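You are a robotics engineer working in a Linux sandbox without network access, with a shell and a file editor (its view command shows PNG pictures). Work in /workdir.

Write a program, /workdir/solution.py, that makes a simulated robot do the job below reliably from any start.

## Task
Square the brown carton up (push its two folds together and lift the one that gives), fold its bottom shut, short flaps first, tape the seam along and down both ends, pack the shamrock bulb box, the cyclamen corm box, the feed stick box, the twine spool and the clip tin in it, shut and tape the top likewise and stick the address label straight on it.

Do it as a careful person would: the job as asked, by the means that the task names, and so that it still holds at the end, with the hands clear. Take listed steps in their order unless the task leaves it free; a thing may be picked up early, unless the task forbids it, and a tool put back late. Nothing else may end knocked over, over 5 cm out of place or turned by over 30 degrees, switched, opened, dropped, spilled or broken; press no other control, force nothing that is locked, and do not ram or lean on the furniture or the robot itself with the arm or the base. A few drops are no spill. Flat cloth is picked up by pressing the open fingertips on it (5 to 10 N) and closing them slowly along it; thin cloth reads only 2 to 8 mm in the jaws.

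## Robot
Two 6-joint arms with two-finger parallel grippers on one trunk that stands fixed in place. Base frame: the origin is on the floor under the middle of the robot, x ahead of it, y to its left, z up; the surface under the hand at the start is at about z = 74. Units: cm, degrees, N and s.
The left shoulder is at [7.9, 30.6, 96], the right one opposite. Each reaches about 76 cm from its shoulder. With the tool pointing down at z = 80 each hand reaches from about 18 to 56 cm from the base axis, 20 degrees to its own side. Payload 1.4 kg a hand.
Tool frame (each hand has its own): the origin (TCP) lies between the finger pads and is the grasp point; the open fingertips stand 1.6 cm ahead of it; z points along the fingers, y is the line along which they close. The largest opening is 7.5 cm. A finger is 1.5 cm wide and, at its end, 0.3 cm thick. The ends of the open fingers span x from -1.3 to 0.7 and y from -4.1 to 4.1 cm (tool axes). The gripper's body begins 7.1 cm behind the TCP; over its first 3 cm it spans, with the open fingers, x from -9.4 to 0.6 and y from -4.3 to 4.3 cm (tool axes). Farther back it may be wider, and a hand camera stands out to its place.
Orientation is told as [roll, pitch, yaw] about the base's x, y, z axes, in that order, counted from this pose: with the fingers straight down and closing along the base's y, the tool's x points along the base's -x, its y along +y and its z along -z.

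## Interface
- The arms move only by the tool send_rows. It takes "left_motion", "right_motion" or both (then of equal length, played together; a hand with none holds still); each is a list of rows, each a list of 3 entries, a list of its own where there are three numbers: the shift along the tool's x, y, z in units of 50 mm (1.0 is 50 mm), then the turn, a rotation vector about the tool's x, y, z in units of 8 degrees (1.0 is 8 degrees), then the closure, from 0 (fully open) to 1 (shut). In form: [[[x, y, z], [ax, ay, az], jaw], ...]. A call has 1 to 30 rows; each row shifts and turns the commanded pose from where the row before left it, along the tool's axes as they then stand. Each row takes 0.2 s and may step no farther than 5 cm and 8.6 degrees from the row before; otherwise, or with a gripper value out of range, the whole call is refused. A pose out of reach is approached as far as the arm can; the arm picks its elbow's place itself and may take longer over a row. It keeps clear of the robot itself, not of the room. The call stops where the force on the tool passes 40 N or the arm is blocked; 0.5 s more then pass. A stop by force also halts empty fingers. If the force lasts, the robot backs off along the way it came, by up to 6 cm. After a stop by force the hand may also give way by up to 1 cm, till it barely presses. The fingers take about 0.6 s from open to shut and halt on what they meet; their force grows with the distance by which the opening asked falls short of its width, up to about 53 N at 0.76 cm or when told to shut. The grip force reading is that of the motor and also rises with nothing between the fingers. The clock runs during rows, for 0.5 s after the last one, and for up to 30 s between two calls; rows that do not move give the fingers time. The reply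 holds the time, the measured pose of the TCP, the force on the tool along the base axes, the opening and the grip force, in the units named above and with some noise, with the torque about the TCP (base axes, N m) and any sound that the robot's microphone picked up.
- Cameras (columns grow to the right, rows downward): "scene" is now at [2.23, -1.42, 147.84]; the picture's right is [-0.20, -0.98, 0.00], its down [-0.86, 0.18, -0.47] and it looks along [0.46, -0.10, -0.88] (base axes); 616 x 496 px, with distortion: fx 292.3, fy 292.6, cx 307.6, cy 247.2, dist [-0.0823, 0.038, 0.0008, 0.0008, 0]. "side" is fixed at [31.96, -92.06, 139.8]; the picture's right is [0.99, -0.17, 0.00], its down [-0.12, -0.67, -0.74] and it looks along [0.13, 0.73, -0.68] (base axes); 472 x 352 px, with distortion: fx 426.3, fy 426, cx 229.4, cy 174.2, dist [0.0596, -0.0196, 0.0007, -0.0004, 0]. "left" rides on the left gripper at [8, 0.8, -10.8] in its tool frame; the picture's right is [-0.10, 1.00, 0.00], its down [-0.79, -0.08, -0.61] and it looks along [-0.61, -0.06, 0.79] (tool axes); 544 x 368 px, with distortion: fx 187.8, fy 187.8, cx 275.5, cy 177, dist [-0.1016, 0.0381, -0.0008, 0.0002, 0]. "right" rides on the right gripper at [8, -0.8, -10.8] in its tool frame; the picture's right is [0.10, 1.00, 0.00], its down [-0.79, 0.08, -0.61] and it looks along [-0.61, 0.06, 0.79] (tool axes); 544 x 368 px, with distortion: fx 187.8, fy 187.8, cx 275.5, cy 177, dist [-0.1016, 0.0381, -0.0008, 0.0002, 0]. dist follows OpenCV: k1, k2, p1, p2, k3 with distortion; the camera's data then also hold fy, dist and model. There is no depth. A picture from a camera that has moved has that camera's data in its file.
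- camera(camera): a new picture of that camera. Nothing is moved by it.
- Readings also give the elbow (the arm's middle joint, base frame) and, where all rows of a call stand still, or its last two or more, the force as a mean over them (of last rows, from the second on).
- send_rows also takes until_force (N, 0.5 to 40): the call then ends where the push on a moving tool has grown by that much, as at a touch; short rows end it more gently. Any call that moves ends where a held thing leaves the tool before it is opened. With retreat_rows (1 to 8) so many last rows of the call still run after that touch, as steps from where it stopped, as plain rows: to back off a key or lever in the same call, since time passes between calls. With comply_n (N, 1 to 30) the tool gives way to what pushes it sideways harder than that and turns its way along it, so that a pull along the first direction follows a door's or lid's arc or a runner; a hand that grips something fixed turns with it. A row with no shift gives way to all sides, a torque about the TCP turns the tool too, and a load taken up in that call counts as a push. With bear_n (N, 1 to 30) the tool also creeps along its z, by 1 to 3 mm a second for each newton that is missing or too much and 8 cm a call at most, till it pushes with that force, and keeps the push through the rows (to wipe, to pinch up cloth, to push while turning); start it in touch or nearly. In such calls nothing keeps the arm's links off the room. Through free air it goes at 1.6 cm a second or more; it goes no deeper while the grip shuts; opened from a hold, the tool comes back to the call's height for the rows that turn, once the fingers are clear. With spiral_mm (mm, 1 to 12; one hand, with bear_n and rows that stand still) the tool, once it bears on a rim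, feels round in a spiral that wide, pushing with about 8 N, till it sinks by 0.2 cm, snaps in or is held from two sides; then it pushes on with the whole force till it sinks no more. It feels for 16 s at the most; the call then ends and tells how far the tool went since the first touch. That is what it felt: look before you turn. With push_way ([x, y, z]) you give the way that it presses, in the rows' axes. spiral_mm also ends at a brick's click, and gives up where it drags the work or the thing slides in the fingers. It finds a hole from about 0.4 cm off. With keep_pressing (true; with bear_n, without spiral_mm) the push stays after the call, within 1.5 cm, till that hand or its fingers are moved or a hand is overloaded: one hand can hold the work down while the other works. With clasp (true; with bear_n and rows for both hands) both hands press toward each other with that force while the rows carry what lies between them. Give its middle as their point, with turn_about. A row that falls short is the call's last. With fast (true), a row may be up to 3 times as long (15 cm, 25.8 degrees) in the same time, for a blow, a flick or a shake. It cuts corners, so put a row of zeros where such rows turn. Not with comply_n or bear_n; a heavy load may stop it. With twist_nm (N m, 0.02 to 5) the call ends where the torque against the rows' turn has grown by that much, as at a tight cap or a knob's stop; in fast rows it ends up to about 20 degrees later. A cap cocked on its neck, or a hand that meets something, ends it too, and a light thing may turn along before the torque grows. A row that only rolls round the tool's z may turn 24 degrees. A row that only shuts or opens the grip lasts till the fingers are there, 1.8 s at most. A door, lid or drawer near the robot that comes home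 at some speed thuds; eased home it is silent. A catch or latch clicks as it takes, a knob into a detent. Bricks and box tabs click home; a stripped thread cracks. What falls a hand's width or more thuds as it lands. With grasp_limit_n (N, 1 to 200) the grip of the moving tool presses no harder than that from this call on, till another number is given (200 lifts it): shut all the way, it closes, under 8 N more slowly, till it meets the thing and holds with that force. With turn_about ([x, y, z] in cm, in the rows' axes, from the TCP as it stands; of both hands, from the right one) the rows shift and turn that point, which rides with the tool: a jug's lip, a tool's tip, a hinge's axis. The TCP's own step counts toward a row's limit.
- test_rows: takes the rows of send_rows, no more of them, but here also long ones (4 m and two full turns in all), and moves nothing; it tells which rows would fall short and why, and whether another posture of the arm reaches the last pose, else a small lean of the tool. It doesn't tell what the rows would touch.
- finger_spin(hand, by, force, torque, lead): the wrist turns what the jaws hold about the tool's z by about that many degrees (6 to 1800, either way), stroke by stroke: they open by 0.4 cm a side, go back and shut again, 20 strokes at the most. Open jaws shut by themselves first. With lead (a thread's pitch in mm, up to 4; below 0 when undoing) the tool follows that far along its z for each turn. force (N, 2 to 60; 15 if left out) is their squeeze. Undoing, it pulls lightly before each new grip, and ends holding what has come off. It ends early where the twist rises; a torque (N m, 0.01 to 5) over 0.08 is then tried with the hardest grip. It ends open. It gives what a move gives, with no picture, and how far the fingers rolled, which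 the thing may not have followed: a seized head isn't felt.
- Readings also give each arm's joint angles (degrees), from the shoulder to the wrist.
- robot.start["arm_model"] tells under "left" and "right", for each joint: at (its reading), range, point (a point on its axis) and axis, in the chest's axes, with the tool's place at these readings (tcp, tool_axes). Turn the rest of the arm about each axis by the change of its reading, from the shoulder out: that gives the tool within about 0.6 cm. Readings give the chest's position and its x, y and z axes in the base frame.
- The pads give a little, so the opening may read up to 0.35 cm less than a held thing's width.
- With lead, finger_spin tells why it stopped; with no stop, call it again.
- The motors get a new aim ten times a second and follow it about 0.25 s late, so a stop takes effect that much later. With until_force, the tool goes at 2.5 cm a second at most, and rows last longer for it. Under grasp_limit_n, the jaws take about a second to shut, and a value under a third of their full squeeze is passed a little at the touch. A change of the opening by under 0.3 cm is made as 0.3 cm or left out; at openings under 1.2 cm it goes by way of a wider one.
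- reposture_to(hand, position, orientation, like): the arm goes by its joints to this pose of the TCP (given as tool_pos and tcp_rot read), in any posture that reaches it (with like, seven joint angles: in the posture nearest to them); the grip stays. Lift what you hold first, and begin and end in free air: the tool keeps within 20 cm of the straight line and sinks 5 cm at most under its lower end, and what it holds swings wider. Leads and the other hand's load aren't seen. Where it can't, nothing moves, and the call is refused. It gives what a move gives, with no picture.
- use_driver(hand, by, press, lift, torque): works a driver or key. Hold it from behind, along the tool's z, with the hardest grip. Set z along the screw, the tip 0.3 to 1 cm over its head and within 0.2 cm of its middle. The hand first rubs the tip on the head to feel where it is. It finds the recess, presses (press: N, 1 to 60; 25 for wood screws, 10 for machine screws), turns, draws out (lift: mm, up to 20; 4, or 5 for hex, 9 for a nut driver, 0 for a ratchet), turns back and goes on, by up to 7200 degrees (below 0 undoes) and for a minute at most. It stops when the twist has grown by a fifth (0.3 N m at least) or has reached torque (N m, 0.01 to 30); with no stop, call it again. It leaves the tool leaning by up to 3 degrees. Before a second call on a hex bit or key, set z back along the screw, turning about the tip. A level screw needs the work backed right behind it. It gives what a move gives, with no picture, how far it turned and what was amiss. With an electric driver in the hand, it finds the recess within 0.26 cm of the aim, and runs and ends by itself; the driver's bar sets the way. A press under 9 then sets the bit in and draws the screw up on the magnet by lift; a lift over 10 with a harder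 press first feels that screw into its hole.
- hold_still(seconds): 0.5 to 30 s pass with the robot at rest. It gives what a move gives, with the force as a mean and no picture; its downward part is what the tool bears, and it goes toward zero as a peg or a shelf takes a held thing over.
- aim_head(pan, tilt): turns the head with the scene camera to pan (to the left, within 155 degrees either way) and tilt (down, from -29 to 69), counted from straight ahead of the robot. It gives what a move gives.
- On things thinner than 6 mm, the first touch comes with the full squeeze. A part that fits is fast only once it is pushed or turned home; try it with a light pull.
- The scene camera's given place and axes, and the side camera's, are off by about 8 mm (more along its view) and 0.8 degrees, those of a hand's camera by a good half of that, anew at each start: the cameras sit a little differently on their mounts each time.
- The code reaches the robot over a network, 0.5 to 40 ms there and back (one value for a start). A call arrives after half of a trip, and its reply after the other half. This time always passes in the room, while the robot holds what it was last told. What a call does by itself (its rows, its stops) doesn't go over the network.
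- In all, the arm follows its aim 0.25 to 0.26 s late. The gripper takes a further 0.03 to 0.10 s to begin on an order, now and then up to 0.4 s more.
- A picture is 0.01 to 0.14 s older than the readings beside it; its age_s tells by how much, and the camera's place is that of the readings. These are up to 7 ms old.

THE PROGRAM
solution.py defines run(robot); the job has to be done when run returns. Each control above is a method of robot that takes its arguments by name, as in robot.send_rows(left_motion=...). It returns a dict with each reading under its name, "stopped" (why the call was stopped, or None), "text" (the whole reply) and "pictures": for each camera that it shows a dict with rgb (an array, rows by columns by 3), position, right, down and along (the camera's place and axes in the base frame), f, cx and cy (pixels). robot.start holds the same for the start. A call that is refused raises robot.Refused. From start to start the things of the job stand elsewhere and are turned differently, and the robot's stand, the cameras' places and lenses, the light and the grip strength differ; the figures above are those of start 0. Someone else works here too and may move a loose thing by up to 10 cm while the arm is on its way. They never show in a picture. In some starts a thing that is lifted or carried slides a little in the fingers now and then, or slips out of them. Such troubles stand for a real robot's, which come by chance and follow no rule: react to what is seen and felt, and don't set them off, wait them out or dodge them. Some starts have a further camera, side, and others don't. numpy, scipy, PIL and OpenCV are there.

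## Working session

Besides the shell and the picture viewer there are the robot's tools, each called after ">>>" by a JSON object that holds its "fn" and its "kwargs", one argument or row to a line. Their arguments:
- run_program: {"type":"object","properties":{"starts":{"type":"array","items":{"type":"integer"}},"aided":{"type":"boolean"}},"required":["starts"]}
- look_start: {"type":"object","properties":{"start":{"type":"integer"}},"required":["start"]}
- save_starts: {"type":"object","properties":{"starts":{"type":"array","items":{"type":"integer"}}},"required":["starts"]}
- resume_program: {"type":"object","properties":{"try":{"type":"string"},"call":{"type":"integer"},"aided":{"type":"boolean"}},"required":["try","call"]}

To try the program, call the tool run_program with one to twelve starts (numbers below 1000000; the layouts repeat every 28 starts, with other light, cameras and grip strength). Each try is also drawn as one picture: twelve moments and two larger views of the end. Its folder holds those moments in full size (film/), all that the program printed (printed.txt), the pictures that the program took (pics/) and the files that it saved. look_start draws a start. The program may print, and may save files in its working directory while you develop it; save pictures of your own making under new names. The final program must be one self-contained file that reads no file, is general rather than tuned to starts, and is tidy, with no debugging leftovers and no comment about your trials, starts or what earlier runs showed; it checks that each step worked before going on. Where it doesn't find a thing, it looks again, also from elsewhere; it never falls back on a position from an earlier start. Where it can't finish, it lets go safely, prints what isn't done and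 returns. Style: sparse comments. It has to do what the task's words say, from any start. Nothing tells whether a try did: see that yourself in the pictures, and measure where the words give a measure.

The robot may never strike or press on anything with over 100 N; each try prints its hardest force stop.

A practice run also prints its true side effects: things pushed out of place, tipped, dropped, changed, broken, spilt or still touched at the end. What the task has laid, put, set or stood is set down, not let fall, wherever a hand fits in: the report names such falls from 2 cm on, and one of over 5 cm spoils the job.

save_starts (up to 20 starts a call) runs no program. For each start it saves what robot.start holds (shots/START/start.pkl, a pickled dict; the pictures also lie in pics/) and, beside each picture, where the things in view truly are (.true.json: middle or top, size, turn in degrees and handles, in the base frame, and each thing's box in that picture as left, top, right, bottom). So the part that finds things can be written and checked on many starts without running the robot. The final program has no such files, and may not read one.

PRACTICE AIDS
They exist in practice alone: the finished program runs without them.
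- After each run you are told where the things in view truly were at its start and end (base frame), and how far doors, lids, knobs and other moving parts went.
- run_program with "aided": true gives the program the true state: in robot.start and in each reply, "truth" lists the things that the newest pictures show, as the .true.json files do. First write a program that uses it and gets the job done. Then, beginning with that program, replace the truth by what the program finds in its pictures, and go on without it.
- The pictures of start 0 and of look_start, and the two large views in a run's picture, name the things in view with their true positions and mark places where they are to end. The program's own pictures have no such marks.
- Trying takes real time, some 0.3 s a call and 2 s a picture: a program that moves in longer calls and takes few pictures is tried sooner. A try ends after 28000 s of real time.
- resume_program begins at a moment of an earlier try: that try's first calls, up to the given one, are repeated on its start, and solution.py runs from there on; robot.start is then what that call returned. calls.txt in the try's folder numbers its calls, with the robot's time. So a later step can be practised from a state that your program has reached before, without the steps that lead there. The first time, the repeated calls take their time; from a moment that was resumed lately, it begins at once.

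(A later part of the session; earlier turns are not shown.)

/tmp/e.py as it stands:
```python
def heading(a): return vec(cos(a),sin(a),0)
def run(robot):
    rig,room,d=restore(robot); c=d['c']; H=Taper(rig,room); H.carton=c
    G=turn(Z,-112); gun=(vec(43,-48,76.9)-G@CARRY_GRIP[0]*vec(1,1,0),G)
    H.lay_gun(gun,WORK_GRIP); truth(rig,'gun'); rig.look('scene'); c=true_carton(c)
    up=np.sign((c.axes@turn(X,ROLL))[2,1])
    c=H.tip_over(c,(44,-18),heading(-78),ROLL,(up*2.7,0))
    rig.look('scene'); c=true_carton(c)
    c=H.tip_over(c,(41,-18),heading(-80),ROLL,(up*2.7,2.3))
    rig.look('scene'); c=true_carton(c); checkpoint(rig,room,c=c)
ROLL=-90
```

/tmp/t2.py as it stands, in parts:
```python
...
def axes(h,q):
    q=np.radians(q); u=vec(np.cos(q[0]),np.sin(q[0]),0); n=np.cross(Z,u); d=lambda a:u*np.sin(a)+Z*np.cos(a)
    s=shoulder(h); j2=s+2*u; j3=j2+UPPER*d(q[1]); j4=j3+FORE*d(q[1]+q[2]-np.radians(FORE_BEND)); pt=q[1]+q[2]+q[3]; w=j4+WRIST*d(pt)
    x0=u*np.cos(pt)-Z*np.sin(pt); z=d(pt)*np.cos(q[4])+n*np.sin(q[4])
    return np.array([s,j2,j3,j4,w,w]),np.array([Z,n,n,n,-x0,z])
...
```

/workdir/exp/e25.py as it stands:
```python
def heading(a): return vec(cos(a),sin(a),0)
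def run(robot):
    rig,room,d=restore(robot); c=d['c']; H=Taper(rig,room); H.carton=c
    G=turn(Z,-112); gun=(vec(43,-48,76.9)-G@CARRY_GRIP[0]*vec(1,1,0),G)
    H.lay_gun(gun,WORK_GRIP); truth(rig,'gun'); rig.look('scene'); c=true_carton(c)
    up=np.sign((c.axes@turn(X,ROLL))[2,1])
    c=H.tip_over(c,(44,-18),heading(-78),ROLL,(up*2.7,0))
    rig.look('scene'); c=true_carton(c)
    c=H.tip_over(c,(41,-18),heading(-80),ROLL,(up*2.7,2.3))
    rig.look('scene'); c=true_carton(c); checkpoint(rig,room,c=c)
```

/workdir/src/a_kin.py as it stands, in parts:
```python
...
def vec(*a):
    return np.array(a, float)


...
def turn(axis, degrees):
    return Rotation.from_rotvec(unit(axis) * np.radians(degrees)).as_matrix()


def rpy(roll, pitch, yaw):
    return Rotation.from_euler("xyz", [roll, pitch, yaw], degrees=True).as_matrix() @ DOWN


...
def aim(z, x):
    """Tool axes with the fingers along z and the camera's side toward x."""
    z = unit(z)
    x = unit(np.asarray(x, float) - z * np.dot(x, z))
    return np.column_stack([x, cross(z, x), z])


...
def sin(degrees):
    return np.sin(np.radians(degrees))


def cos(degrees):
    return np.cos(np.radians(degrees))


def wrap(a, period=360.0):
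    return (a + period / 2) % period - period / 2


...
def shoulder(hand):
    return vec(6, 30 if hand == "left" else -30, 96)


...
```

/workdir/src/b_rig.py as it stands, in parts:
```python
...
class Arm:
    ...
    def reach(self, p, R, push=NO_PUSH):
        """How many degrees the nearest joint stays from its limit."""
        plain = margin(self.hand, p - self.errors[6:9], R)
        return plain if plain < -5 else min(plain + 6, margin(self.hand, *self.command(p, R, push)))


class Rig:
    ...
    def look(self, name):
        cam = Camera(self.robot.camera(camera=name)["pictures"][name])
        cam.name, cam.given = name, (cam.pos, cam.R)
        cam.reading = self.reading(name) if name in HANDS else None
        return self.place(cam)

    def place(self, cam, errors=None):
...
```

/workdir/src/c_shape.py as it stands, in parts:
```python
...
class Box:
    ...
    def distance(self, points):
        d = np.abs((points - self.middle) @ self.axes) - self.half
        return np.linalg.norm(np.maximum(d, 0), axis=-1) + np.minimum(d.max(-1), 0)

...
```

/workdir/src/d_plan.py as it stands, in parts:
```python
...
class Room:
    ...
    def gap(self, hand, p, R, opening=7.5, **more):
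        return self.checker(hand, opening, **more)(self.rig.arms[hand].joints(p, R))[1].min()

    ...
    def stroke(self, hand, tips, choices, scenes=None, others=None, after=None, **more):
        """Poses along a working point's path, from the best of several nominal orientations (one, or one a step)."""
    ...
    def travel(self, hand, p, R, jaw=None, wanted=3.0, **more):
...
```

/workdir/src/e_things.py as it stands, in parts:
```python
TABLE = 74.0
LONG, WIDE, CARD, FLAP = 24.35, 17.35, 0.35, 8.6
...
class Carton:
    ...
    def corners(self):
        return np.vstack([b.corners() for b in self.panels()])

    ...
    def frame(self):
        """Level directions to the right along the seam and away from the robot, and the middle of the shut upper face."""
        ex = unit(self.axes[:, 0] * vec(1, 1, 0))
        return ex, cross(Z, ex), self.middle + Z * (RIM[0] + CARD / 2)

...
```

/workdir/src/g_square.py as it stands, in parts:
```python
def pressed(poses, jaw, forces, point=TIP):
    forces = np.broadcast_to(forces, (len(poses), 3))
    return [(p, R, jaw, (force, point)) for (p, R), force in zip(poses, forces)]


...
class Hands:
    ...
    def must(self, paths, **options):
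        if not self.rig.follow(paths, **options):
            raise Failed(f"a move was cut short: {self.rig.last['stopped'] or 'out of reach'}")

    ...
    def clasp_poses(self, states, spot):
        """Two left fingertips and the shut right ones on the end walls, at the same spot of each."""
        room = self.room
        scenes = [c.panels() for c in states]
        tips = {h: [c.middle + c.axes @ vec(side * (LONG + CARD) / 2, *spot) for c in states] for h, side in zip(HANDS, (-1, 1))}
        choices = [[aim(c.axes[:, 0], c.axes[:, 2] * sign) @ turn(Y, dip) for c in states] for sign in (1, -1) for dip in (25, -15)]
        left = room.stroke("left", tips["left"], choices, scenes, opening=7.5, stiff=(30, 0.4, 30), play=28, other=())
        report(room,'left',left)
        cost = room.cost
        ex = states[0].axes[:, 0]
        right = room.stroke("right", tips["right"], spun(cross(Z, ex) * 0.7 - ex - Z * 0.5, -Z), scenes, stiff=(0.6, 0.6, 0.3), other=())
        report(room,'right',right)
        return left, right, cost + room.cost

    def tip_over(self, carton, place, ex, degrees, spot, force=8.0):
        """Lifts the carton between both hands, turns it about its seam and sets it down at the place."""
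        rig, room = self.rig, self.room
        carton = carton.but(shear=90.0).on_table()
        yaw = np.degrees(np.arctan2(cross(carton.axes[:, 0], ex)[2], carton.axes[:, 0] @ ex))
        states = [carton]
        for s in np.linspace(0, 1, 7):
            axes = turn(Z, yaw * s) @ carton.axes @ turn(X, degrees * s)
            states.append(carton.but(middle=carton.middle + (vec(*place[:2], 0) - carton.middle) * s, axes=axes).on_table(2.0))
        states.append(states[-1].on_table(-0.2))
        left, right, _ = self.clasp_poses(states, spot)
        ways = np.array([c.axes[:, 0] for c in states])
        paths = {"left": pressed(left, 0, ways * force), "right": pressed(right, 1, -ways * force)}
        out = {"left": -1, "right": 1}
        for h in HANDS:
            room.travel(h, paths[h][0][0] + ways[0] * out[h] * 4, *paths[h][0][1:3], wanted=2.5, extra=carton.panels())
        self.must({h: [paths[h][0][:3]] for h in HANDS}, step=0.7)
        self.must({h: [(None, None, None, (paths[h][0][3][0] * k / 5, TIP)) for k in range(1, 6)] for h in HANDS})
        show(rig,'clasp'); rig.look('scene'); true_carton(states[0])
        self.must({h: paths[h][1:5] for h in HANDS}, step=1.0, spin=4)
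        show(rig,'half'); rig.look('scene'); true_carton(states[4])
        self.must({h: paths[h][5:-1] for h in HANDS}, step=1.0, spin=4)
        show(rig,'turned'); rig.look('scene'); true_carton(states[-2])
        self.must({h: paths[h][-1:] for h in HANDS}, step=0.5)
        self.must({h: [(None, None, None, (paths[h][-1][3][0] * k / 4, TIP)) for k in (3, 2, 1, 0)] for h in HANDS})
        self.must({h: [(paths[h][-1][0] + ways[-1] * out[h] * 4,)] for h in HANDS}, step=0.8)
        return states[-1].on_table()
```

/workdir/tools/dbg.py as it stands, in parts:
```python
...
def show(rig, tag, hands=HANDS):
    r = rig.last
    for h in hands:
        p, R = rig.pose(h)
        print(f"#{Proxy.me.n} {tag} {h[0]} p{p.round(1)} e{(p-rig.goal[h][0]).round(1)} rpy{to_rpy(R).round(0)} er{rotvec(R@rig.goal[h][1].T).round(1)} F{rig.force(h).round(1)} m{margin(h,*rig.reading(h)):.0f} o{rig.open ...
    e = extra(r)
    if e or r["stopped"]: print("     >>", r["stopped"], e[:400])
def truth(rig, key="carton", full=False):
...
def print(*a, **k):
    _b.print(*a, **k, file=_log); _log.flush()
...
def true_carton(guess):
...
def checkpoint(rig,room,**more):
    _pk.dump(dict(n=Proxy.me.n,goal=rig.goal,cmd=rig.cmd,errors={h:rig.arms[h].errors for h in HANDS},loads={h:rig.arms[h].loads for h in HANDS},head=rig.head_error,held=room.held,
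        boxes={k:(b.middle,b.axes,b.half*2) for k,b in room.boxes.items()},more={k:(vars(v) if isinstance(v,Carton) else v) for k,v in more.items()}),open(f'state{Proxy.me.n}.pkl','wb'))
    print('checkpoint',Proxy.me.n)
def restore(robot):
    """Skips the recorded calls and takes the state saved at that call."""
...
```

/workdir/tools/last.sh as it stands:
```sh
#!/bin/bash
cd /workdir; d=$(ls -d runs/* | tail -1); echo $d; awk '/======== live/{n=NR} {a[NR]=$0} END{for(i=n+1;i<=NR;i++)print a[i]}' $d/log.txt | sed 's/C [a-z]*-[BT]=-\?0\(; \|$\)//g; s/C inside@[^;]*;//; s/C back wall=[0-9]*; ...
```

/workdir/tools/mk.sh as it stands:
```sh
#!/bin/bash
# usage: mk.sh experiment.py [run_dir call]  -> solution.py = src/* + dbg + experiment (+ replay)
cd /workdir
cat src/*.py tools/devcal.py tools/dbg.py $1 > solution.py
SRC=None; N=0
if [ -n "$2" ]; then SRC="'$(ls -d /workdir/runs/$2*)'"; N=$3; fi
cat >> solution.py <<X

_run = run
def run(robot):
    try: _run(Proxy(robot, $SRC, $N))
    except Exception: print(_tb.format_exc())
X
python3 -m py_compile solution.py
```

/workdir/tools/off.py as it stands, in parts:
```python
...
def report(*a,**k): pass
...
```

```bash
cd /workdir && python3 - <<'E'
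s=open('/workdir/src/g_square.py').read()
s=s.replace("choices = [[aim(c.axes[:, 0], c.axes[:, 2] * sign) @ turn(Y, dip) for c in states] for sign in (1, -1) for dip in (25, -15)]",
"""sides = [(k, sign) for k in (2, 1) for sign in (1, -1) if max(sign * c.axes[2, k] for c in states) < 0.3 and (k == 2 or abs(spot[1]) < 1.6)]
        choices = [[aim(c.axes[:, 0], c.axes[:, k] * sign) @ turn(Y, 20) for c in states] for k, sign in sides]""")
s=s.replace("opening=7.5, stiff=(30, 0.4, 30), play=28","opening=5.6, stiff=(30, 0.4, 30), play=30")
s=s.replace('pressed(left, 0, ways * force)','pressed(left, 0.25, ways * force)')
open('/workdir/src/g_square.py','w').write(s)
E
for r in 90 -90; do cp exp/e25.py /tmp/e.py; echo "ROLL=$r" >> /tmp/e.py; tools/mk.sh /tmp/e.py 047 142 && python3 tools/dry.py 4 | cut -c1-170 | grep -v right; done; echo "ROLL=90" >> exp/e25.py;  tools/mk.sh exp/e25.py 047 142
```

```text
======== live from 142
 left cost 0.7 margins [12, 13, 23, 27, 32, 36, 39, 42, 42] z [-0.04 -1.   -0.01] [ 0.2  -0.92 -0.33] x [-1.    0.04 -0.  ] [-0.07  0.32 -0.95]
 left cost 0.3 margins [14, 15, 17, 19, 23, 29, 35, 29, 34] z [-0.02 -1.   -0.01] [ 0.16 -0.93 -0.33] x [-1.    0.02 -0.  ] [-0.06  0.33 -0.94]
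checkpoint 174
 4s
======== live from 142
 left cost 0.5 margins [41, 42, 44, 47, 40, 31, 21, 14, 13] z [ 0.52 -0.78 -0.34] [-0.06 -1.   -0.01] x [-0.19  0.28 -0.94] [-1.    0.06 -0.  ]
 left cost 26.5 margins [7, 8, 19, 42, 48, 56, 74, 62, 62] z [-0.16 -0.98 -0.06] [ 0.11 -0.58 -0.81] x [ 0.99 -0.16 -0.  ] [-0.14  0.8  -0.59]
checkpoint 175
 3s
```

>>> {"fn": "resume_program", "kwargs": {
  "try": "047_start4",
  "call": 142,
  "aided": true
}}

```text
start 4: the program ran to its end; ended at 396 s after 32 calls; force stops 0; side effects: none; picture: runs/048_start4/film.png
truly, at the start (base frame, cm): brown carton middle [49.5, -6.5, 74.2], turned -90.0 degrees; shamrock bulb box middle [50.2, 33.1, 76.0], turned 86.0 degrees; brown carton inside top [45.0, -6.5, 82.8], turned -90.0 degrees; cyclamen corm box middle [58.4, 27.0, 76.0], turned 121.0 degrees; feed stick box middle [41.2, 25.3, 75.2], turned 130.0 degrees; twine spool middle [69.4, 27.5, 75.9], turned 145.0 degrees; clip tin middle [39.6, 13.8, 75.5], turned -174.0 degrees; address label middle [59.0, 14.0, 81.5], turned -90.0 degrees; brown carton front bottom flap middle [40.1, -6.5, 74.2], turned to 0.0 degrees (shut 90.0, open 0.0); brown carton left bottom flap middle [40.5, -3.0, 74.9], turned to 0.0 degrees (shut 90.0, open 0.0); brown carton back bottom flap middle [40.1, -23.5, 75.2], turned to 0.0 degrees (shut 90.0, open 0.0); brown carton left wall middle [49.5, -3.0, 74.9], turned to 2.0 degrees (shut 90.0, open 0.0); brown carton right bottom flap middle [40.5, -27.0, 74.5], turned to -0.0 degrees (shut 90.0, open 0.0); brown carton back wall middle [49.5, -23.5, 75.2], turned to 178.0 degrees (shut 90.0, open 0.0); spider plantlet middle [49.9, 73.3, 79.8], turned 90.0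 degrees; brown carton right wall middle [49.5, -27.0, 74.5], turned to 2.0 degrees (shut 90.0, open 0.0)
truly, at the end (base frame, cm): brown carton middle [50.1, -16.1, 79.2], turned -80.0 degrees; shamrock bulb box middle [50.2, 33.1, 76.0], turned 86.0 degrees; brown carton inside top [41.6, -17.6, 74.8], turned -80.0 degrees; cyclamen corm box middle [58.4, 27.0, 76.0], turned 121.0 degrees; feed stick box middle [41.2, 25.3, 75.2], turned 130.0 degrees; twine spool middle [69.4, 27.5, 75.9], turned 145.0 degrees; clip tin middle [39.6, 13.8, 75.5], turned -174.0 degrees; address label middle [59.0, 14.0, 81.5], turned -90.0 degrees; brown carton left wall middle [39.4, -5.6, 79.2], turned to 89.9 degrees (shut 90.0, open 0.0); brown carton right wall middle [43.7, -29.6, 79.2], turned to 89.9 degrees (shut 90.0, open 0.0); brown carton right top flap middle [43.7, -29.6, 88.2], turned to 0.0 degrees (shut 90.0, open 0.0); brown carton left top flap middle [39.4, -5.6, 88.2], turned to -0.0 degrees (shut 90.0, open 0.0); brown carton left bottom flap middle [40.2, -9.8, 74.6], turned to 89.9 degrees (shut 90.0, open 0.0); brown carton right bottom flap middle [42.9, -25.3, 74.6], turned to 89.9 degrees (shut 90.0, open 0.0); brown carton back wall middle [33.0, -19.1, 79.2], turned to 90.1 degrees (shut 90.0, open 0.0); brown carton back bottom flap middle [37.3, -18.4, 74.2], turned to 90.2 degrees (shut 90.0, open 0.0)
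truly, parts that move: brown carton front bottom flap turns from 90 (shut) to 0 (open) degrees: 0 at the start, 0 to 90.3 on the way, 90.2 at the end; brown carton left bottom flap turns from 90 (shut) to 0 (open) degrees: 0 at the start, 0 to 90 on the way, 89.9 at the end; brown carton back bottom flap turns from 90 (shut) to 0 (open) degrees: 0 at the start, 0 to 90.3 on the way, 90.2 at the end; brown carton left wall turns from 90 (shut) to 0 (open) degrees: 2 at the start, 2 to 89.9 on the way, 89.9 at the end; brown carton right bottom flap turns from 90 (shut) to 0 (open) degrees: -0 at the start, -0 to 90 on the way, 89.9 at the end; brown carton back wall turns from 90 (shut) to 0 (open) degrees: 178 at the start, 90.1 to 178 on the way, 90.1 at the end; brown carton right wall turns from 90 (shut) to 0 (open) degrees: 2 at the start, 2 to 89.9 on the way, 89.9 at the end; brown carton right top flap turns from 90 (shut) to 0 (open) degrees: -0 at the start, -0 to -0 on the way, 0 at the end
```

```bash
cd /workdir && tools/last.sh | cut -c1-170 | grep -v '^#.* r p' ; python3 tools/zoom.py scene 42,-16,86 28 9 5 220
```

```text
runs/048_start4
     T: red tape gun@[42.1, -54.6, 76.9] y-113.0 t0
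     carton [ 44.1 -19.8  87.6] moved[0.2 0.  0. ] turned[-0.  0.  1.] shear 90 flaps [[90, 90, 90, 90], [1, 0, 1, 0]] (8 parts, res 0.1)
 left cost 0.8 margins [12, 13, 23, 28, 32, 36, 39, 42, 42] z [-0.03 -1.   -0.01] [ 0.2  -0.93 -0.32] x [-1.    0.03 -0.  ] [-0.07  0.32 -0.95]
 right cost 0.6 margins [14, 14, 15, 15, 15, 15, 15, 15, 15] z [ 0.19  0.92 -0.35] [ 0.13  0.9  -0.42] x [0.33 0.27 0.9 ] [0.62 0.26 0.74]
#152 clasp l p[39.6 -6.4 88.1] e[0.3 0.1 0.4] rpy[-90.  -1.  -1.] er[-0.5 -1.   0.5] F[-1.9  5.9 -1.8] m11 o5.6
     carton [ 44.1 -19.8  87.6] moved[ 0.  -0.  -0.1] turned[ 0. -0. -0.] shear 90 flaps [[90, 90, 90, 90], [1, 0, 1, 0]] (9 parts, res 0.1)
#154 half l p[40.8 -5.2 94. ] e[ 0.   0.1 -0.2] rpy[-69. -41.  -8.] er[-0.1  0.  -0.1] F[ 0.7  6.  -0.4] m32 o5.63
     carton [ 44.3 -18.7  91.1] moved[ 0.2  0.2 -0.8] turned[-1.  1. -0.] shear 90 flaps [[90, 90, 90, 90], [1, 0, 1, 0]] (9 parts, res 0.1)
#156 turned l p[41.3 -4.5 88.6] e[ 0.2 -0.   0.6] rpy[  0. -72. -78.] er[-0.7 -0.4 -0. ] F[0.2 4.5 1. ] m41 o5.63
     carton [ 43.3 -18.   82.9] moved[-0.7  0.  -2. ] turned[ 0. -0.  0.] shear 90 flaps [[90, 90, 90, 90], [1, 0, 1, 0]] (9 parts, res 0.1)
     carton [ 43.3 -18.   82.9] moved[-0.7 -0.  -0. ] turned[ 0. -0.  0.] shear 90 flaps [[90, 90, 90, 90], [1, 0, 1, 0]] (9 parts, res 0.1)
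 left cost 0.3 margins [14, 15, 17, 19, 24, 29, 36, 30, 34] z [-0.03 -1.   -0.01] [ 0.16 -0.93 -0.33] x [-1.    0.03 -0.  ] [-0.06  0.32 -0.94]
 right cost 0.0 margins [21, 21, 21, 21, 21, 21, 21, 21, 21] z [ 0.36  0.85 -0.38] [ 0.36  0.85 -0.38] x [-0.88  0.44  0.16] [-0.88  0.44  0.16]
#165 clasp l p[43.1 -3.9 86. ] e[ 0.1 -0.1  0.4] rpy[-90.  -1.  -1.] er[-0.2 -0.9  0.5] F[-2.7  9.1  4.5] m14 o5.63
     carton [ 43.3 -17.7  82.9] moved[ 0.   0.3 -0. ] turned[-0.  0. -0.] shear 90 flaps [[90, 90, 90, 90], [1, 0, 1, 0]] (9 parts, res 0.1)
#167 half l p[39.6 -4.2 89.5] e[ 0.1  0.2 -0.3] rpy[-76. -43.  -8.] er[-0.   0.3  0.2] F[-1.4  8.2 -0.2] m24 o5.6
     carton [ 41.9 -17.4  84.5] moved[-0.2  0.6 -1.4] turned[ 3.  2. -3.] shear 90 flaps [[90, 90, 90, 90], [1, 0, 1, 0]] (10 parts, res 0.1)
#169 turned l p[35.9 -4.7 84.3] e[-0.   0.1  0.2] rpy[ -1. -74. -79.] er[-0.   0.4 -0.4] F[-0.9  8.5  1. ] m31 o5.6
     carton [ 41.4 -17.3  80.3] moved[ 0.4  0.7 -1. ] turned[ 4.  2. -0.] shear 90 flaps [[90, 90, 90, 90], [1, 0, 1, 0]] (10 parts, res 0.1)
     carton [ 41.5 -17.6  79.2] moved[ 0.5  0.4 -0.1] turned[-0.  0.  0.] shear 90 flaps [[90, 90, 90, 90], [1, 0, 1, 0]] (9 parts, res 0.1)
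checkpoint 174
```

View /workdir/v/a.png

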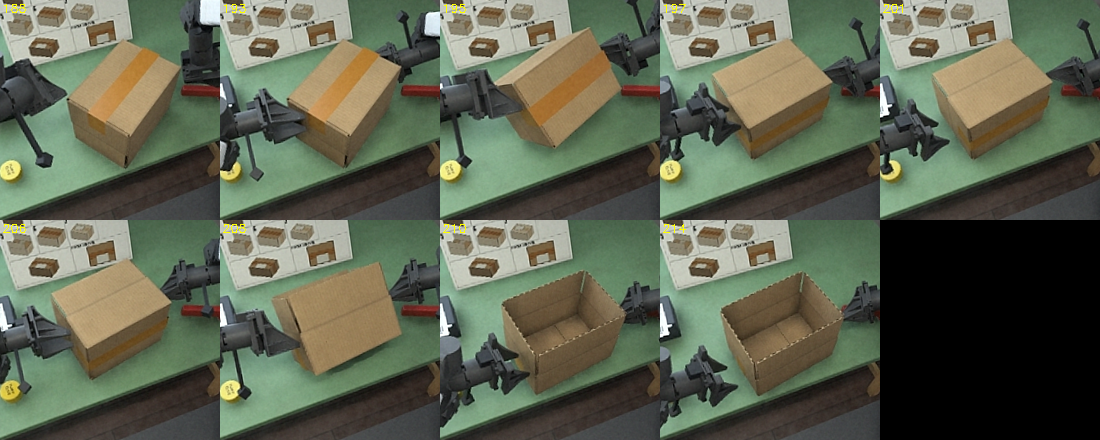

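```bash
cd /workdir
cat >> src/e_things.py <<'E'


class Item:
    def __init__(self, name, middle, yaw, size):
        self.name, self.middle, self.yaw, self.size = name, np.array(middle, float), yaw, np.array(size, float)
        self.round = size[0] == size[1]

    def at(self, place, yaw, floor=TABLE):
        return Item(self.name, vec(*place[:2], floor + self.size[2] / 2), yaw, self.size)

    def box(self):
        return Box(self.middle, turn(Z, self.yaw), self.size)

    def yaws(self):
        return self.yaw + np.arange(0, 360, 20 if self.round else 180)

    def grip(self, yaw, lean, bank=0.0):
        """The fingers lean toward the yaw, and bank sideways."""
        way = heading(yaw)
        R = turn(way, bank) @ aim(way * sin(lean) - Z * cos(lean), -way)
        height = max(self.size[2] / 2 - 0.9, 2.1 - self.size[2] / 2)
        return self.middle + Z * height - way * (0.4 if self.round else 1.1) * sin(lean) / sin(33), R
E
python3 - <<'E'
s=open('/workdir/src/a_kin.py').read()
s=s.replace('''def wrap(''','''def heading(degrees):
    return vec(cos(degrees), sin(degrees), 0)


def bearing(v):
    return np.degrees(np.arctan2(v[1], v[0]))


def wrap(''')
open('/workdir/src/a_kin.py','w').write(s)
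E
cat > src/j_pack.py <<'E'


SOFT_GRIP, FULL_GRIP = 12, 200
# along the seam, across it, the fingers' way (toward which end) and their leans
BOX_SLOTS = [(6.4, 2.9, 1, (31, 35, 27)), (6.5, -2.9, 1, (31, 35, 27)), (-6.4, 2.9, -1, (31, 35, 27))]
ROUND_SLOTS = [(-6.4, -2.9, -1, (34, 37)), (-0.7, -2.9, -1, (0, 5))]


def jaw_for(opening):
    return float(np.clip(1 - opening / 7.5, 0, 1))


class Packer(Taper):
    def merit(self, hand, item, pose, extra):
        """How well the hand fits at an item: positive where it reaches and is clear."""
        p, R = pose
        spare = min(self.rig.arms[hand].reach(p + Z * up, R) for up in (0, 4)) - 8
        if spare < 0:
            return spare
        opening = min(7.5, item.size[1] + 2)
        return min(spare / 5, 3, self.room.gap(hand, p, R, opening, skip=("table", item.name), extra=extra, other=()) - 0.4)

    def pick(self, hand, item, pose, carton):
        rig, room = self.rig, self.room
        p, R = pose
        jaw = jaw_for(item.size[1] + 2.2)
        room.travel(hand, p + Z * 6, R, jaw, wanted=2, extra=carton.panels())
        self.must({hand: [(p,)]}, step=1.2)
        self.must({hand: [(p, R, 1)]}, grasp_limit_n=SOFT_GRIP)
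        show(rig,'grip '+item.name,[hand]); print('    ',rig.last[hand+'_gripper_force'])
        del room.boxes[item.name]
        room.held[hand] = (item.box().corners() - p) @ R
        self.must({hand: [(p + Z * 6,)]}, step=1.5)

    def release(self, hand, item):
        self.must({hand: [(None, None, jaw_for(item.size[1] + 1.0))]})
        self.room.held[hand] = np.zeros((0, 3))
        self.room.boxes[item.name] = item.box()

    def best_packing(self, item, carton, slots):
        ex, ey, _ = carton.frame()
        panels, options = carton.panels(), [(-np.inf,)]
        for slot in slots:
            s, t, side, leans = slot
            placed = item.at(carton.middle + ex * s + ey * t, bearing(ex * side), TABLE + 2 * CARD)
            for lean in leans:
                for yaw in item.yaws():
                    pose = item.grip(yaw, lean)
                    options.append((self.merit("right", item, pose, panels) - 0.3 * leans.index(lean), pose, slot, placed, placed.grip(placed.yaw, lean)))
        return max(options, key=lambda option: option[0])

    def stow(self, item, placed, pose, carton):
        """Lowers the held item along the carton's middle, then shifts it to its place."""
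        ex, ey, _ = carton.frame()
        p, R = pose
        middle = p - ey * ((p - carton.middle) @ ey) * 0.8
        middle += ex * (np.clip((p - carton.middle) @ ex, -5, 5) - (p - carton.middle) @ ex)
        tips = [middle + Z * up for up in (21.5, 17, 12, 7)]
        poses = self.room.stroke("right", tips, [R], [carton.panels()] * 4, point=np.zeros(3), opening=item.size[1], wanted=1.5, other=())
        report(self.room,'right',poses,'stow')
        self.room.travel("right", *poses[0], wanted=2, extra=carton.panels())
        self.must({"right": poses[1:] + [(p + Z * 4.5, R)]}, step=1.5)
        self.must({"right": [(p - Z * 0.3,), ()]}, step=0.7)
        show(self.rig,'down',['right'])
        self.release("right", placed)
        self.must({"right": [(p + Z * 4.5,)] + poses[::-1]}, step=2)

    def best_relay(self, item, carton, slots):
        """A way for the left hand to set the item where the right one can take it."""
        panels = carton.panels()
        takes = [(self.merit("left", item, item.grip(yaw, lean, bank), panels) - abs(bank) / 8 - lean / 60, yaw, lean, bank)
                 for yaw in item.yaws() for lean in (0, 15, 30, 40) for bank in ((0,) if item.round else (0, -12, 12, -22, 22))]
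        _, yaw, lean, bank = max(takes)
        table, best = self.room.boxes["table"], (-np.inf,)
        others = [b for key, b in self.room.boxes.items() if key not in ("table", item.name)] + panels
        spots = [vec(x, y, TABLE) for x in range(26, 54, 3) for y in range(-12, 22, 3)]
        spots = [s for s in spots if all(table.distance(s + 5 * d - Z) < 0 for d in (-X, Y)) and min(b.distance(s + Z * 2) for b in others) > 7]
        for spot in sorted(spots, key=lambda s: np.linalg.norm(s - shoulder("right")))[:14]:
            for to in range(-120, 61, 30):
                moved = item.at(spot, to)
                merit = self.merit("left", moved, moved.grip(to, lean, bank), panels)
                if merit > best[0]:
                    best = max(best, (min(merit, self.best_packing(moved, carton, slots[:1])[0]), moved), key=lambda option: option[0])
                if best[0] > 1.5:
                    break
            if best[0] > 1.5:
                break
        print('relay',item.name,max(takes),best[0],best[1].middle,best[1].yaw)
        return item.grip(yaw, lean, bank), best[1], best[1].grip(best[1].yaw, lean, bank)

    def rest(self, hand, carton):
        p, R = REST[hand]
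        if np.linalg.norm(self.rig.goal[hand][0] - p) > 1:
            self.room.travel(hand, p, R, extra=carton.panels())

    def pack(self, items, carton):
        slots = {False: list(BOX_SLOTS), True: list(ROUND_SLOTS)}
        for item in sorted(items, key=lambda i: np.linalg.norm(i.middle - shoulder("right"))):
            free = slots[item.round]
            option = self.best_packing(item, carton, free)
            print('pack',item.name,option[0])
            if option[0] < 0.5:
                take, moved, (p, R) = self.best_relay(item, carton, free)
                self.rest("right", carton)
                self.pick("left", item, take, carton)
                self.room.travel("left", p + Z * 5, R, wanted=2, extra=carton.panels())
                self.must({"left": [(p - Z * 0.3,), ()]}, step=0.8)
                self.release("left", moved)
                self.must({"left": [(p + Z * 7,)]}, step=2)
                item = moved
                option = self.best_packing(item, carton, free)
            _, take, slot, placed, pose = option
            self.rest("left", carton)
            self.pick("right", item, take, carton)
            self.stow(item, placed, pose, carton)
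            free.remove(slot)
            self.rig.look('scene'); truth(self.rig,item.name); print('     wanted',placed.middle,placed.yaw); carton=true_carton(carton)
        return carton


REST = {"left": (vec(32, 40, 100), rpy(0, -25, 0)), "right": (vec(34, -42, 102), rpy(0, -25, 0))}
E
cat > exp/e26.py <<'E'
def run(robot):
    rig,room,d=restore(robot); c=d['c']; H=Packer(rig,room); H.carton=c
    items=[]
    for k in list(room.boxes):
        if k.startswith('item '):
            b=room.boxes[k[5:]]=room.boxes.pop(k); items.append(Item(k[5:],b.middle,bearing(b.axes[:,0]),b.half*2))
    c=H.pack(items,c)
    H.rest('right',c); rig.look('scene'); c=true_carton(c); checkpoint(rig,room,c=c)
E
tools/mk.sh exp/e26.py 048 174 && python3 tools/dry.py 4 | cut -c1-170
```

```text
======== live from 174
pack clip tin 3.0
stow right cost 0.0 margins [15, 25, 35, 37] z [-0.09  0.55 -0.83] [-0.1   0.55 -0.83] x [ 0.15 -0.82 -0.56] [ 0.15 -0.82 -0.56]
pack feed stick box -103.77835313191827
relay feed stick box (2.75, np.float64(310.0), 15, 0) 1.9583119310546357 [38.   6.  75.2] -30
stow right cost 0.1 margins [15, 19, 21, 20] z [ 0.24 -0.45 -0.86] [ 0.12 -0.5  -0.86] x [-0.15  0.86 -0.49] [-0.15  0.85 -0.51]
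pack shamrock bulb box -147.43857989539126
relay shamrock bulb box (np.float64(2.000194493810958), np.float64(86.0), 0, 0) 3 [38.  6. 76.] 0
stow right cost 0.1 margins [15, 18, 21, 20] z [ 0.26 -0.44 -0.86] [ 0.13 -0.49 -0.86] x [-0.15  0.86 -0.49] [-0.15  0.85 -0.51]
pack cyclamen corm box -225.9689272417386
relay cyclamen corm box (2.3333333333333335, np.float64(301.0), 40, 0) 3 [38.  6. 76.] -30
stow right cost 0.0 margins [15, 23, 33, 38] z [-0.04  0.52 -0.85] [-0.08  0.51 -0.86] x [ 0.15 -0.84 -0.52] [ 0.15 -0.84 -0.52]
pack twine spool -300.03066898035036
relay twine spool (np.float64(1.285238247657698), np.float64(345.0), 40, 0) 1.6113321136764216 [38.   3.  75.9] -120
stow right cost 0.0 margins [15, 21, 29, 37] z [ 0.13  0.05 -0.99] [ 0.03  0.01 -1.  ] x [ 0.18 -0.98 -0.02] [ 0.18 -0.98 -0.  ]
checkpoint 274
 10s
```

>>> {"fn": "resume_program", "kwargs": {
  "try": "048_start4",
  "call": 174,
  "aided": true
}}

```text
start 4: the program ran to its end; ended at 680 s after 100 calls; force stops 0; side effects: feed stick box was let fall 2 cm into its place; picture: runs/049_start4/film.png
truly, at the start (base frame, cm): brown carton middle [49.5, -6.5, 74.2], turned -90.0 degrees; shamrock bulb box middle [50.2, 33.1, 76.0], turned 86.0 degrees; brown carton inside top [45.0, -6.5, 82.8], turned -90.0 degrees; cyclamen corm box middle [58.4, 27.0, 76.0], turned 121.0 degrees; feed stick box middle [41.2, 25.3, 75.2], turned 130.0 degrees; twine spool middle [69.4, 27.5, 75.9], turned 145.0 degrees; clip tin middle [39.6, 13.8, 75.5], turned -174.0 degrees; address label middle [59.0, 14.0, 81.5], turned -90.0 degrees; brown carton front bottom flap middle [40.1, -6.5, 74.2], turned to 0.0 degrees (shut 90.0, open 0.0); brown carton left bottom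 flap middle [40.5, -3.0, 74.9], turned to 0.0 degrees (shut 90.0, open 0.0); brown carton back bottom flap middle [40.1, -23.5, 75.2], turned to 0.0 degrees (shut 90.0, open 0.0); brown carton left wall middle [49.5, -3.0, 74.9], turned to 2.0 degrees (shut 90.0, open 0.0); brown carton right bottom flap middle [40.5, -27.0, 74.5], turned to -0.0 degrees (shut 90.0, open 0.0); brown carton back wall middle [49.5, -23.5, 75.2], turned to 178.0 degrees (shut 90.0, open 0.0); spider plantlet middle [49.9, 73.3, 79.8], turned 90.0 degrees; brown carton right wall middle [49.5, -27.0, 74.5], turned to 2.0 degrees (shut 90.0, open 0.0)
truly, at the end (base frame, cm): brown carton middle [50.8, -15.9, 79.2], turned -79.0 degrees; shamrock bulb box middle [40.9, -24.3, 76.7], turned -78.0 degrees; brown carton inside top [42.3, -17.6, 74.8], turned -79.0 degrees; cyclamen corm box middle [44.3, -11.2, 76.7], turned -74.0 degrees; feed stick box middle [47.8, -22.0, 75.9], turned 101.0 degrees; twine spool middle [39.4, -17.7, 76.3], turned 123.0 degrees; address label middle [59.0, 14.0, 81.5], turned -90.0 degrees; brown carton right top flap middle [44.8, -29.5, 88.2], turned to 0.0 degrees (shut 90.0, open 0.0); brown carton back top flap middle [33.9, -19.3, 88.6], turned to 0.8 degrees (shut 90.0, open 0.0); brown carton right wall middle [44.8, -29.5, 79.2], turned to 89.9 degrees (shut 90.0, open 0.0); red tape gun middle [41.9, -54.0, 76.9], turned -128.0 degrees; brown carton back wall middle [33.8, -19.3, 79.2], turned to 90.1 degrees (shut 90.0, open 0.0); brown carton right bottom flap middle [43.9, -25.3, 74.6], turned to 89.9 degrees (shut 90.0, open 0.0); brown carton front top flap middle [50.7, -15.9, 88.6], turned to 1.5 degrees (shut 90.0, open 0.0); brown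 carton back bottom flap middle [38.1, -18.5, 74.2], turned to 90.2 degrees (shut 90.0, open 0.0); brown carton left top flap middle [39.9, -5.7, 88.2], turned to -0.0 degrees (shut 90.0, open 0.0)
truly, parts that move: brown carton front bottom flap turns from 90 (shut) to 0 (open) degrees: 0 at the start, 0 to 90.2 on the way, 90.2 at the end; brown carton left bottom flap turns from 90 (shut) to 0 (open) degrees: 0 at the start, 0 to 90 on the way, 89.9 at the end; brown carton back bottom flap turns from 90 (shut) to 0 (open) degrees: 0 at the start, 0 to 90.3 on the way, 90.2 at the end; brown carton left wall turns from 90 (shut) to 0 (open) degrees: 2 at the start, 2 to 89.9 on the way, 89.9 at the end; brown carton right bottom flap turns from 90 (shut) to 0 (open) degrees: -0 at the start, -0 to 90 on the way, 89.9 at the end; brown carton back wall turns from 90 (shut) to 0 (open) degrees: 178 at the start, 90.1 to 178 on the way, 90.1 at the end; brown carton right wall turns from 90 (shut) to 0 (open) degrees: 2 at the start, 2 to 89.9 on the way, 89.9 at the end; brown carton left top flap turns from 90 (shut) to 0 (open) degrees: 0 at the start, 0 to 0 on the way, -0 at the end
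```

```bash
cd /workdir && tools/last.sh | cut -c1-150 | grep -v '^stow\|^pack\|^relay' ; python3 tools/zoom.py scene 41,-17,80 18 6 6 180
```

```text
runs/049_start4
#180 grip clip tin r p[39.3 13.8 76.1] e[0.  0.1 0. ] rpy[  0. -34.  26.] er[ 0.2 -0.3  0. ] F[-0.5 -1.1  0.6] m51 o5.25
     8.5
#184 down r p[ 37.7 -12.3  76.5] e[ 0.  -0.1 -0. ] rpy[ -0. -34. 100.] er[-0.1 -0.3  0.2] F[-0.1  0.   0.5] m39 o5.25
     T: clip tin@[37.6, -12.2, 76.2] y-100.0 t0
     wanted [ 37.57 -11.8   76.2 ] 100.09775725457615
     carton [ 41.4 -17.6  79.2] moved[-0.2  0.  -0. ] turned[0. 0. 0.] shear 90 flaps [[90, 90, 90, 90], [1, 0, 1, 0]] (9 parts, res 0.1)
#191 grip feed stick box l p[40.8 25.8 76.2] e[-0.1  0.1  0.1] rpy[  0. -15. -50.] er[-0.1 -0.2  0.1] F[0.  0.1 0.4] m57 o4.15
     7.2
#201 grip feed stick box r p[37.2  6.4 76.1] e[ 0.1 -0.1  0. ] rpy[  0. -31. -30.] er[ 0.  -0.3  0. ] F[0.2 0.1 0.3] m35 o4.09
     14.2
#205 down r p[ 47.  -21.7  79.1] e[1.8 0.7 2.6] rpy[  5. -30. -82.] er[ 1.5 -4.1  0.3] F[-3.8 -1.4  5.7] m20 o4.09
     >> None the right forearm leant on something, up to 9 N
     T: feed stick box@[47.4, -22.2, 75.9] y101.0 t0
     wanted [ 45.35 -23.35  75.9 ] -79.75333045029173
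     carton [ 41.9 -17.8  79.2] moved[ 0.5 -0.2  0. ] turned[-0. -0.  2.] shear 90 flaps [[90, 90, 90, 90], [1, 0, 1, 0]] (9 parts, res 0.1)
#212 grip shamrock bulb box l p[50.2 33.3 77.3] e[-0.   0.2  0.2] rpy[-0.  0. 86.] er[-0.1 -0.3  0.1] F[0.2 0.3 0. ] m40 o4.7
     13.8
#222 grip shamrock bulb box r p[37.   5.8 76.9] e[ 0.  -0.2 -0.2] rpy[ -0. -31.   0.] er[-0.2 -0.   0. ] F[-0.1 -0.4  0.2] m63 o4.73
     7.9
#226 down r p[ 40.2 -23.8  77.4] e[ 0.1 -0.  -0.1] rpy[ -0. -31. -78.] er[0.  0.2 0.3] F[-0.1  1.1  0.5] m22 o4.73
     T: shamrock bulb box@[40.6, -24.5, 76.7] y-78.0 t0
     wanted [ 40.37 -24.76  76.7 ] -77.97152426229786
     carton [ 41.9 -17.8  79.2] moved[0. 0. 0.] turned[-0.  0. -0.] shear 90 flaps [[90, 90, 90, 90], [1, 0, 1, 0]] (9 parts, res 0.1)
#233 grip cyclamen corm box l p[57.7 28.3 76.9] e[-0.1  0.1 -0.2] rpy[  0. -40. -59.] er[ 0.1 -0.2  0.3] F[-0.6  0.3  0.3] m49 o4.7
     11.1
#243 grip cyclamen corm box r p[37.2  6.4 76.9] e[ 0.1 -0.1 -0.2] rpy[ -0. -31. -30.] er[-0.1  0.2  0. ] F[0.4 0.8 0.1] m35 o4.73
     10.6
#247 down r p[ 44.5 -12.   78.7] e[ 0.9 -0.   1.2] rpy[ -2. -31. 103.] er[ 0.2 -1.7  0. ] F[-0.7  0.9  2.3] m35 o4.7
     >> None the right forearm leant on something, up to 5 N
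     T: cyclamen corm box@[43.8, -11.4, 76.7] y-79.0 t0
     wanted [ 43.36 -10.93  76.7 ] 102.02069387611917
     carton [ 42.3 -17.6  79.2] moved[0.5 0.2 0. ] turned[ 0.  0. -1.] shear 90 flaps [[90, 90, 90, 90], [2, 0, 1, 0]] (10 parts, res 0.1)
#255 grip twine spool l p[68.9 27.8 76.9] e[-0.   0.1 -0. ] rpy[ -0. -40. -15.] er[0.  0.2 0. ] F[-1.2  0.   0.2] m26 o4.73
     11.9
#265 grip twine spool r p[38.1  2.8 76.9] e[ 0.1 -0.2 -0. ] rpy[-0. -0. 20.] er[ 0.  -0.2 -0.1] F[-0.6 -0.9  0.3] m26 o4.73
     7.6
#269 down r p[ 39.4 -17.7  77.4] e[ 0.  -0.2  0.1] rpy[  0.   0. 102.] er[-0.3  0.1  0.1] F[-0.2  0.1  0.1] m42 o4.73
     T: twine spool@[39.4, -17.7, 76.3] y123.0 t0
     wanted [ 39.33 -17.49  76.6 ] 101.3948633274085
     carton [ 42.3 -17.6  79.2] moved[ 0.  0. -0.] turned[-0. -0.  0.] shear 90 flaps [[90, 90, 90, 90], [2, 0, 1, 0]] (10 parts, res 0.1)
     carton [ 42.3 -17.6  79.2] moved[0. 0. 0.] turned[-0.  0.  0.] shear 90 flaps [[90, 90, 90, 90], [2, 0, 1, 0]] (9 parts, res 0.1)
checkpoint 274
```

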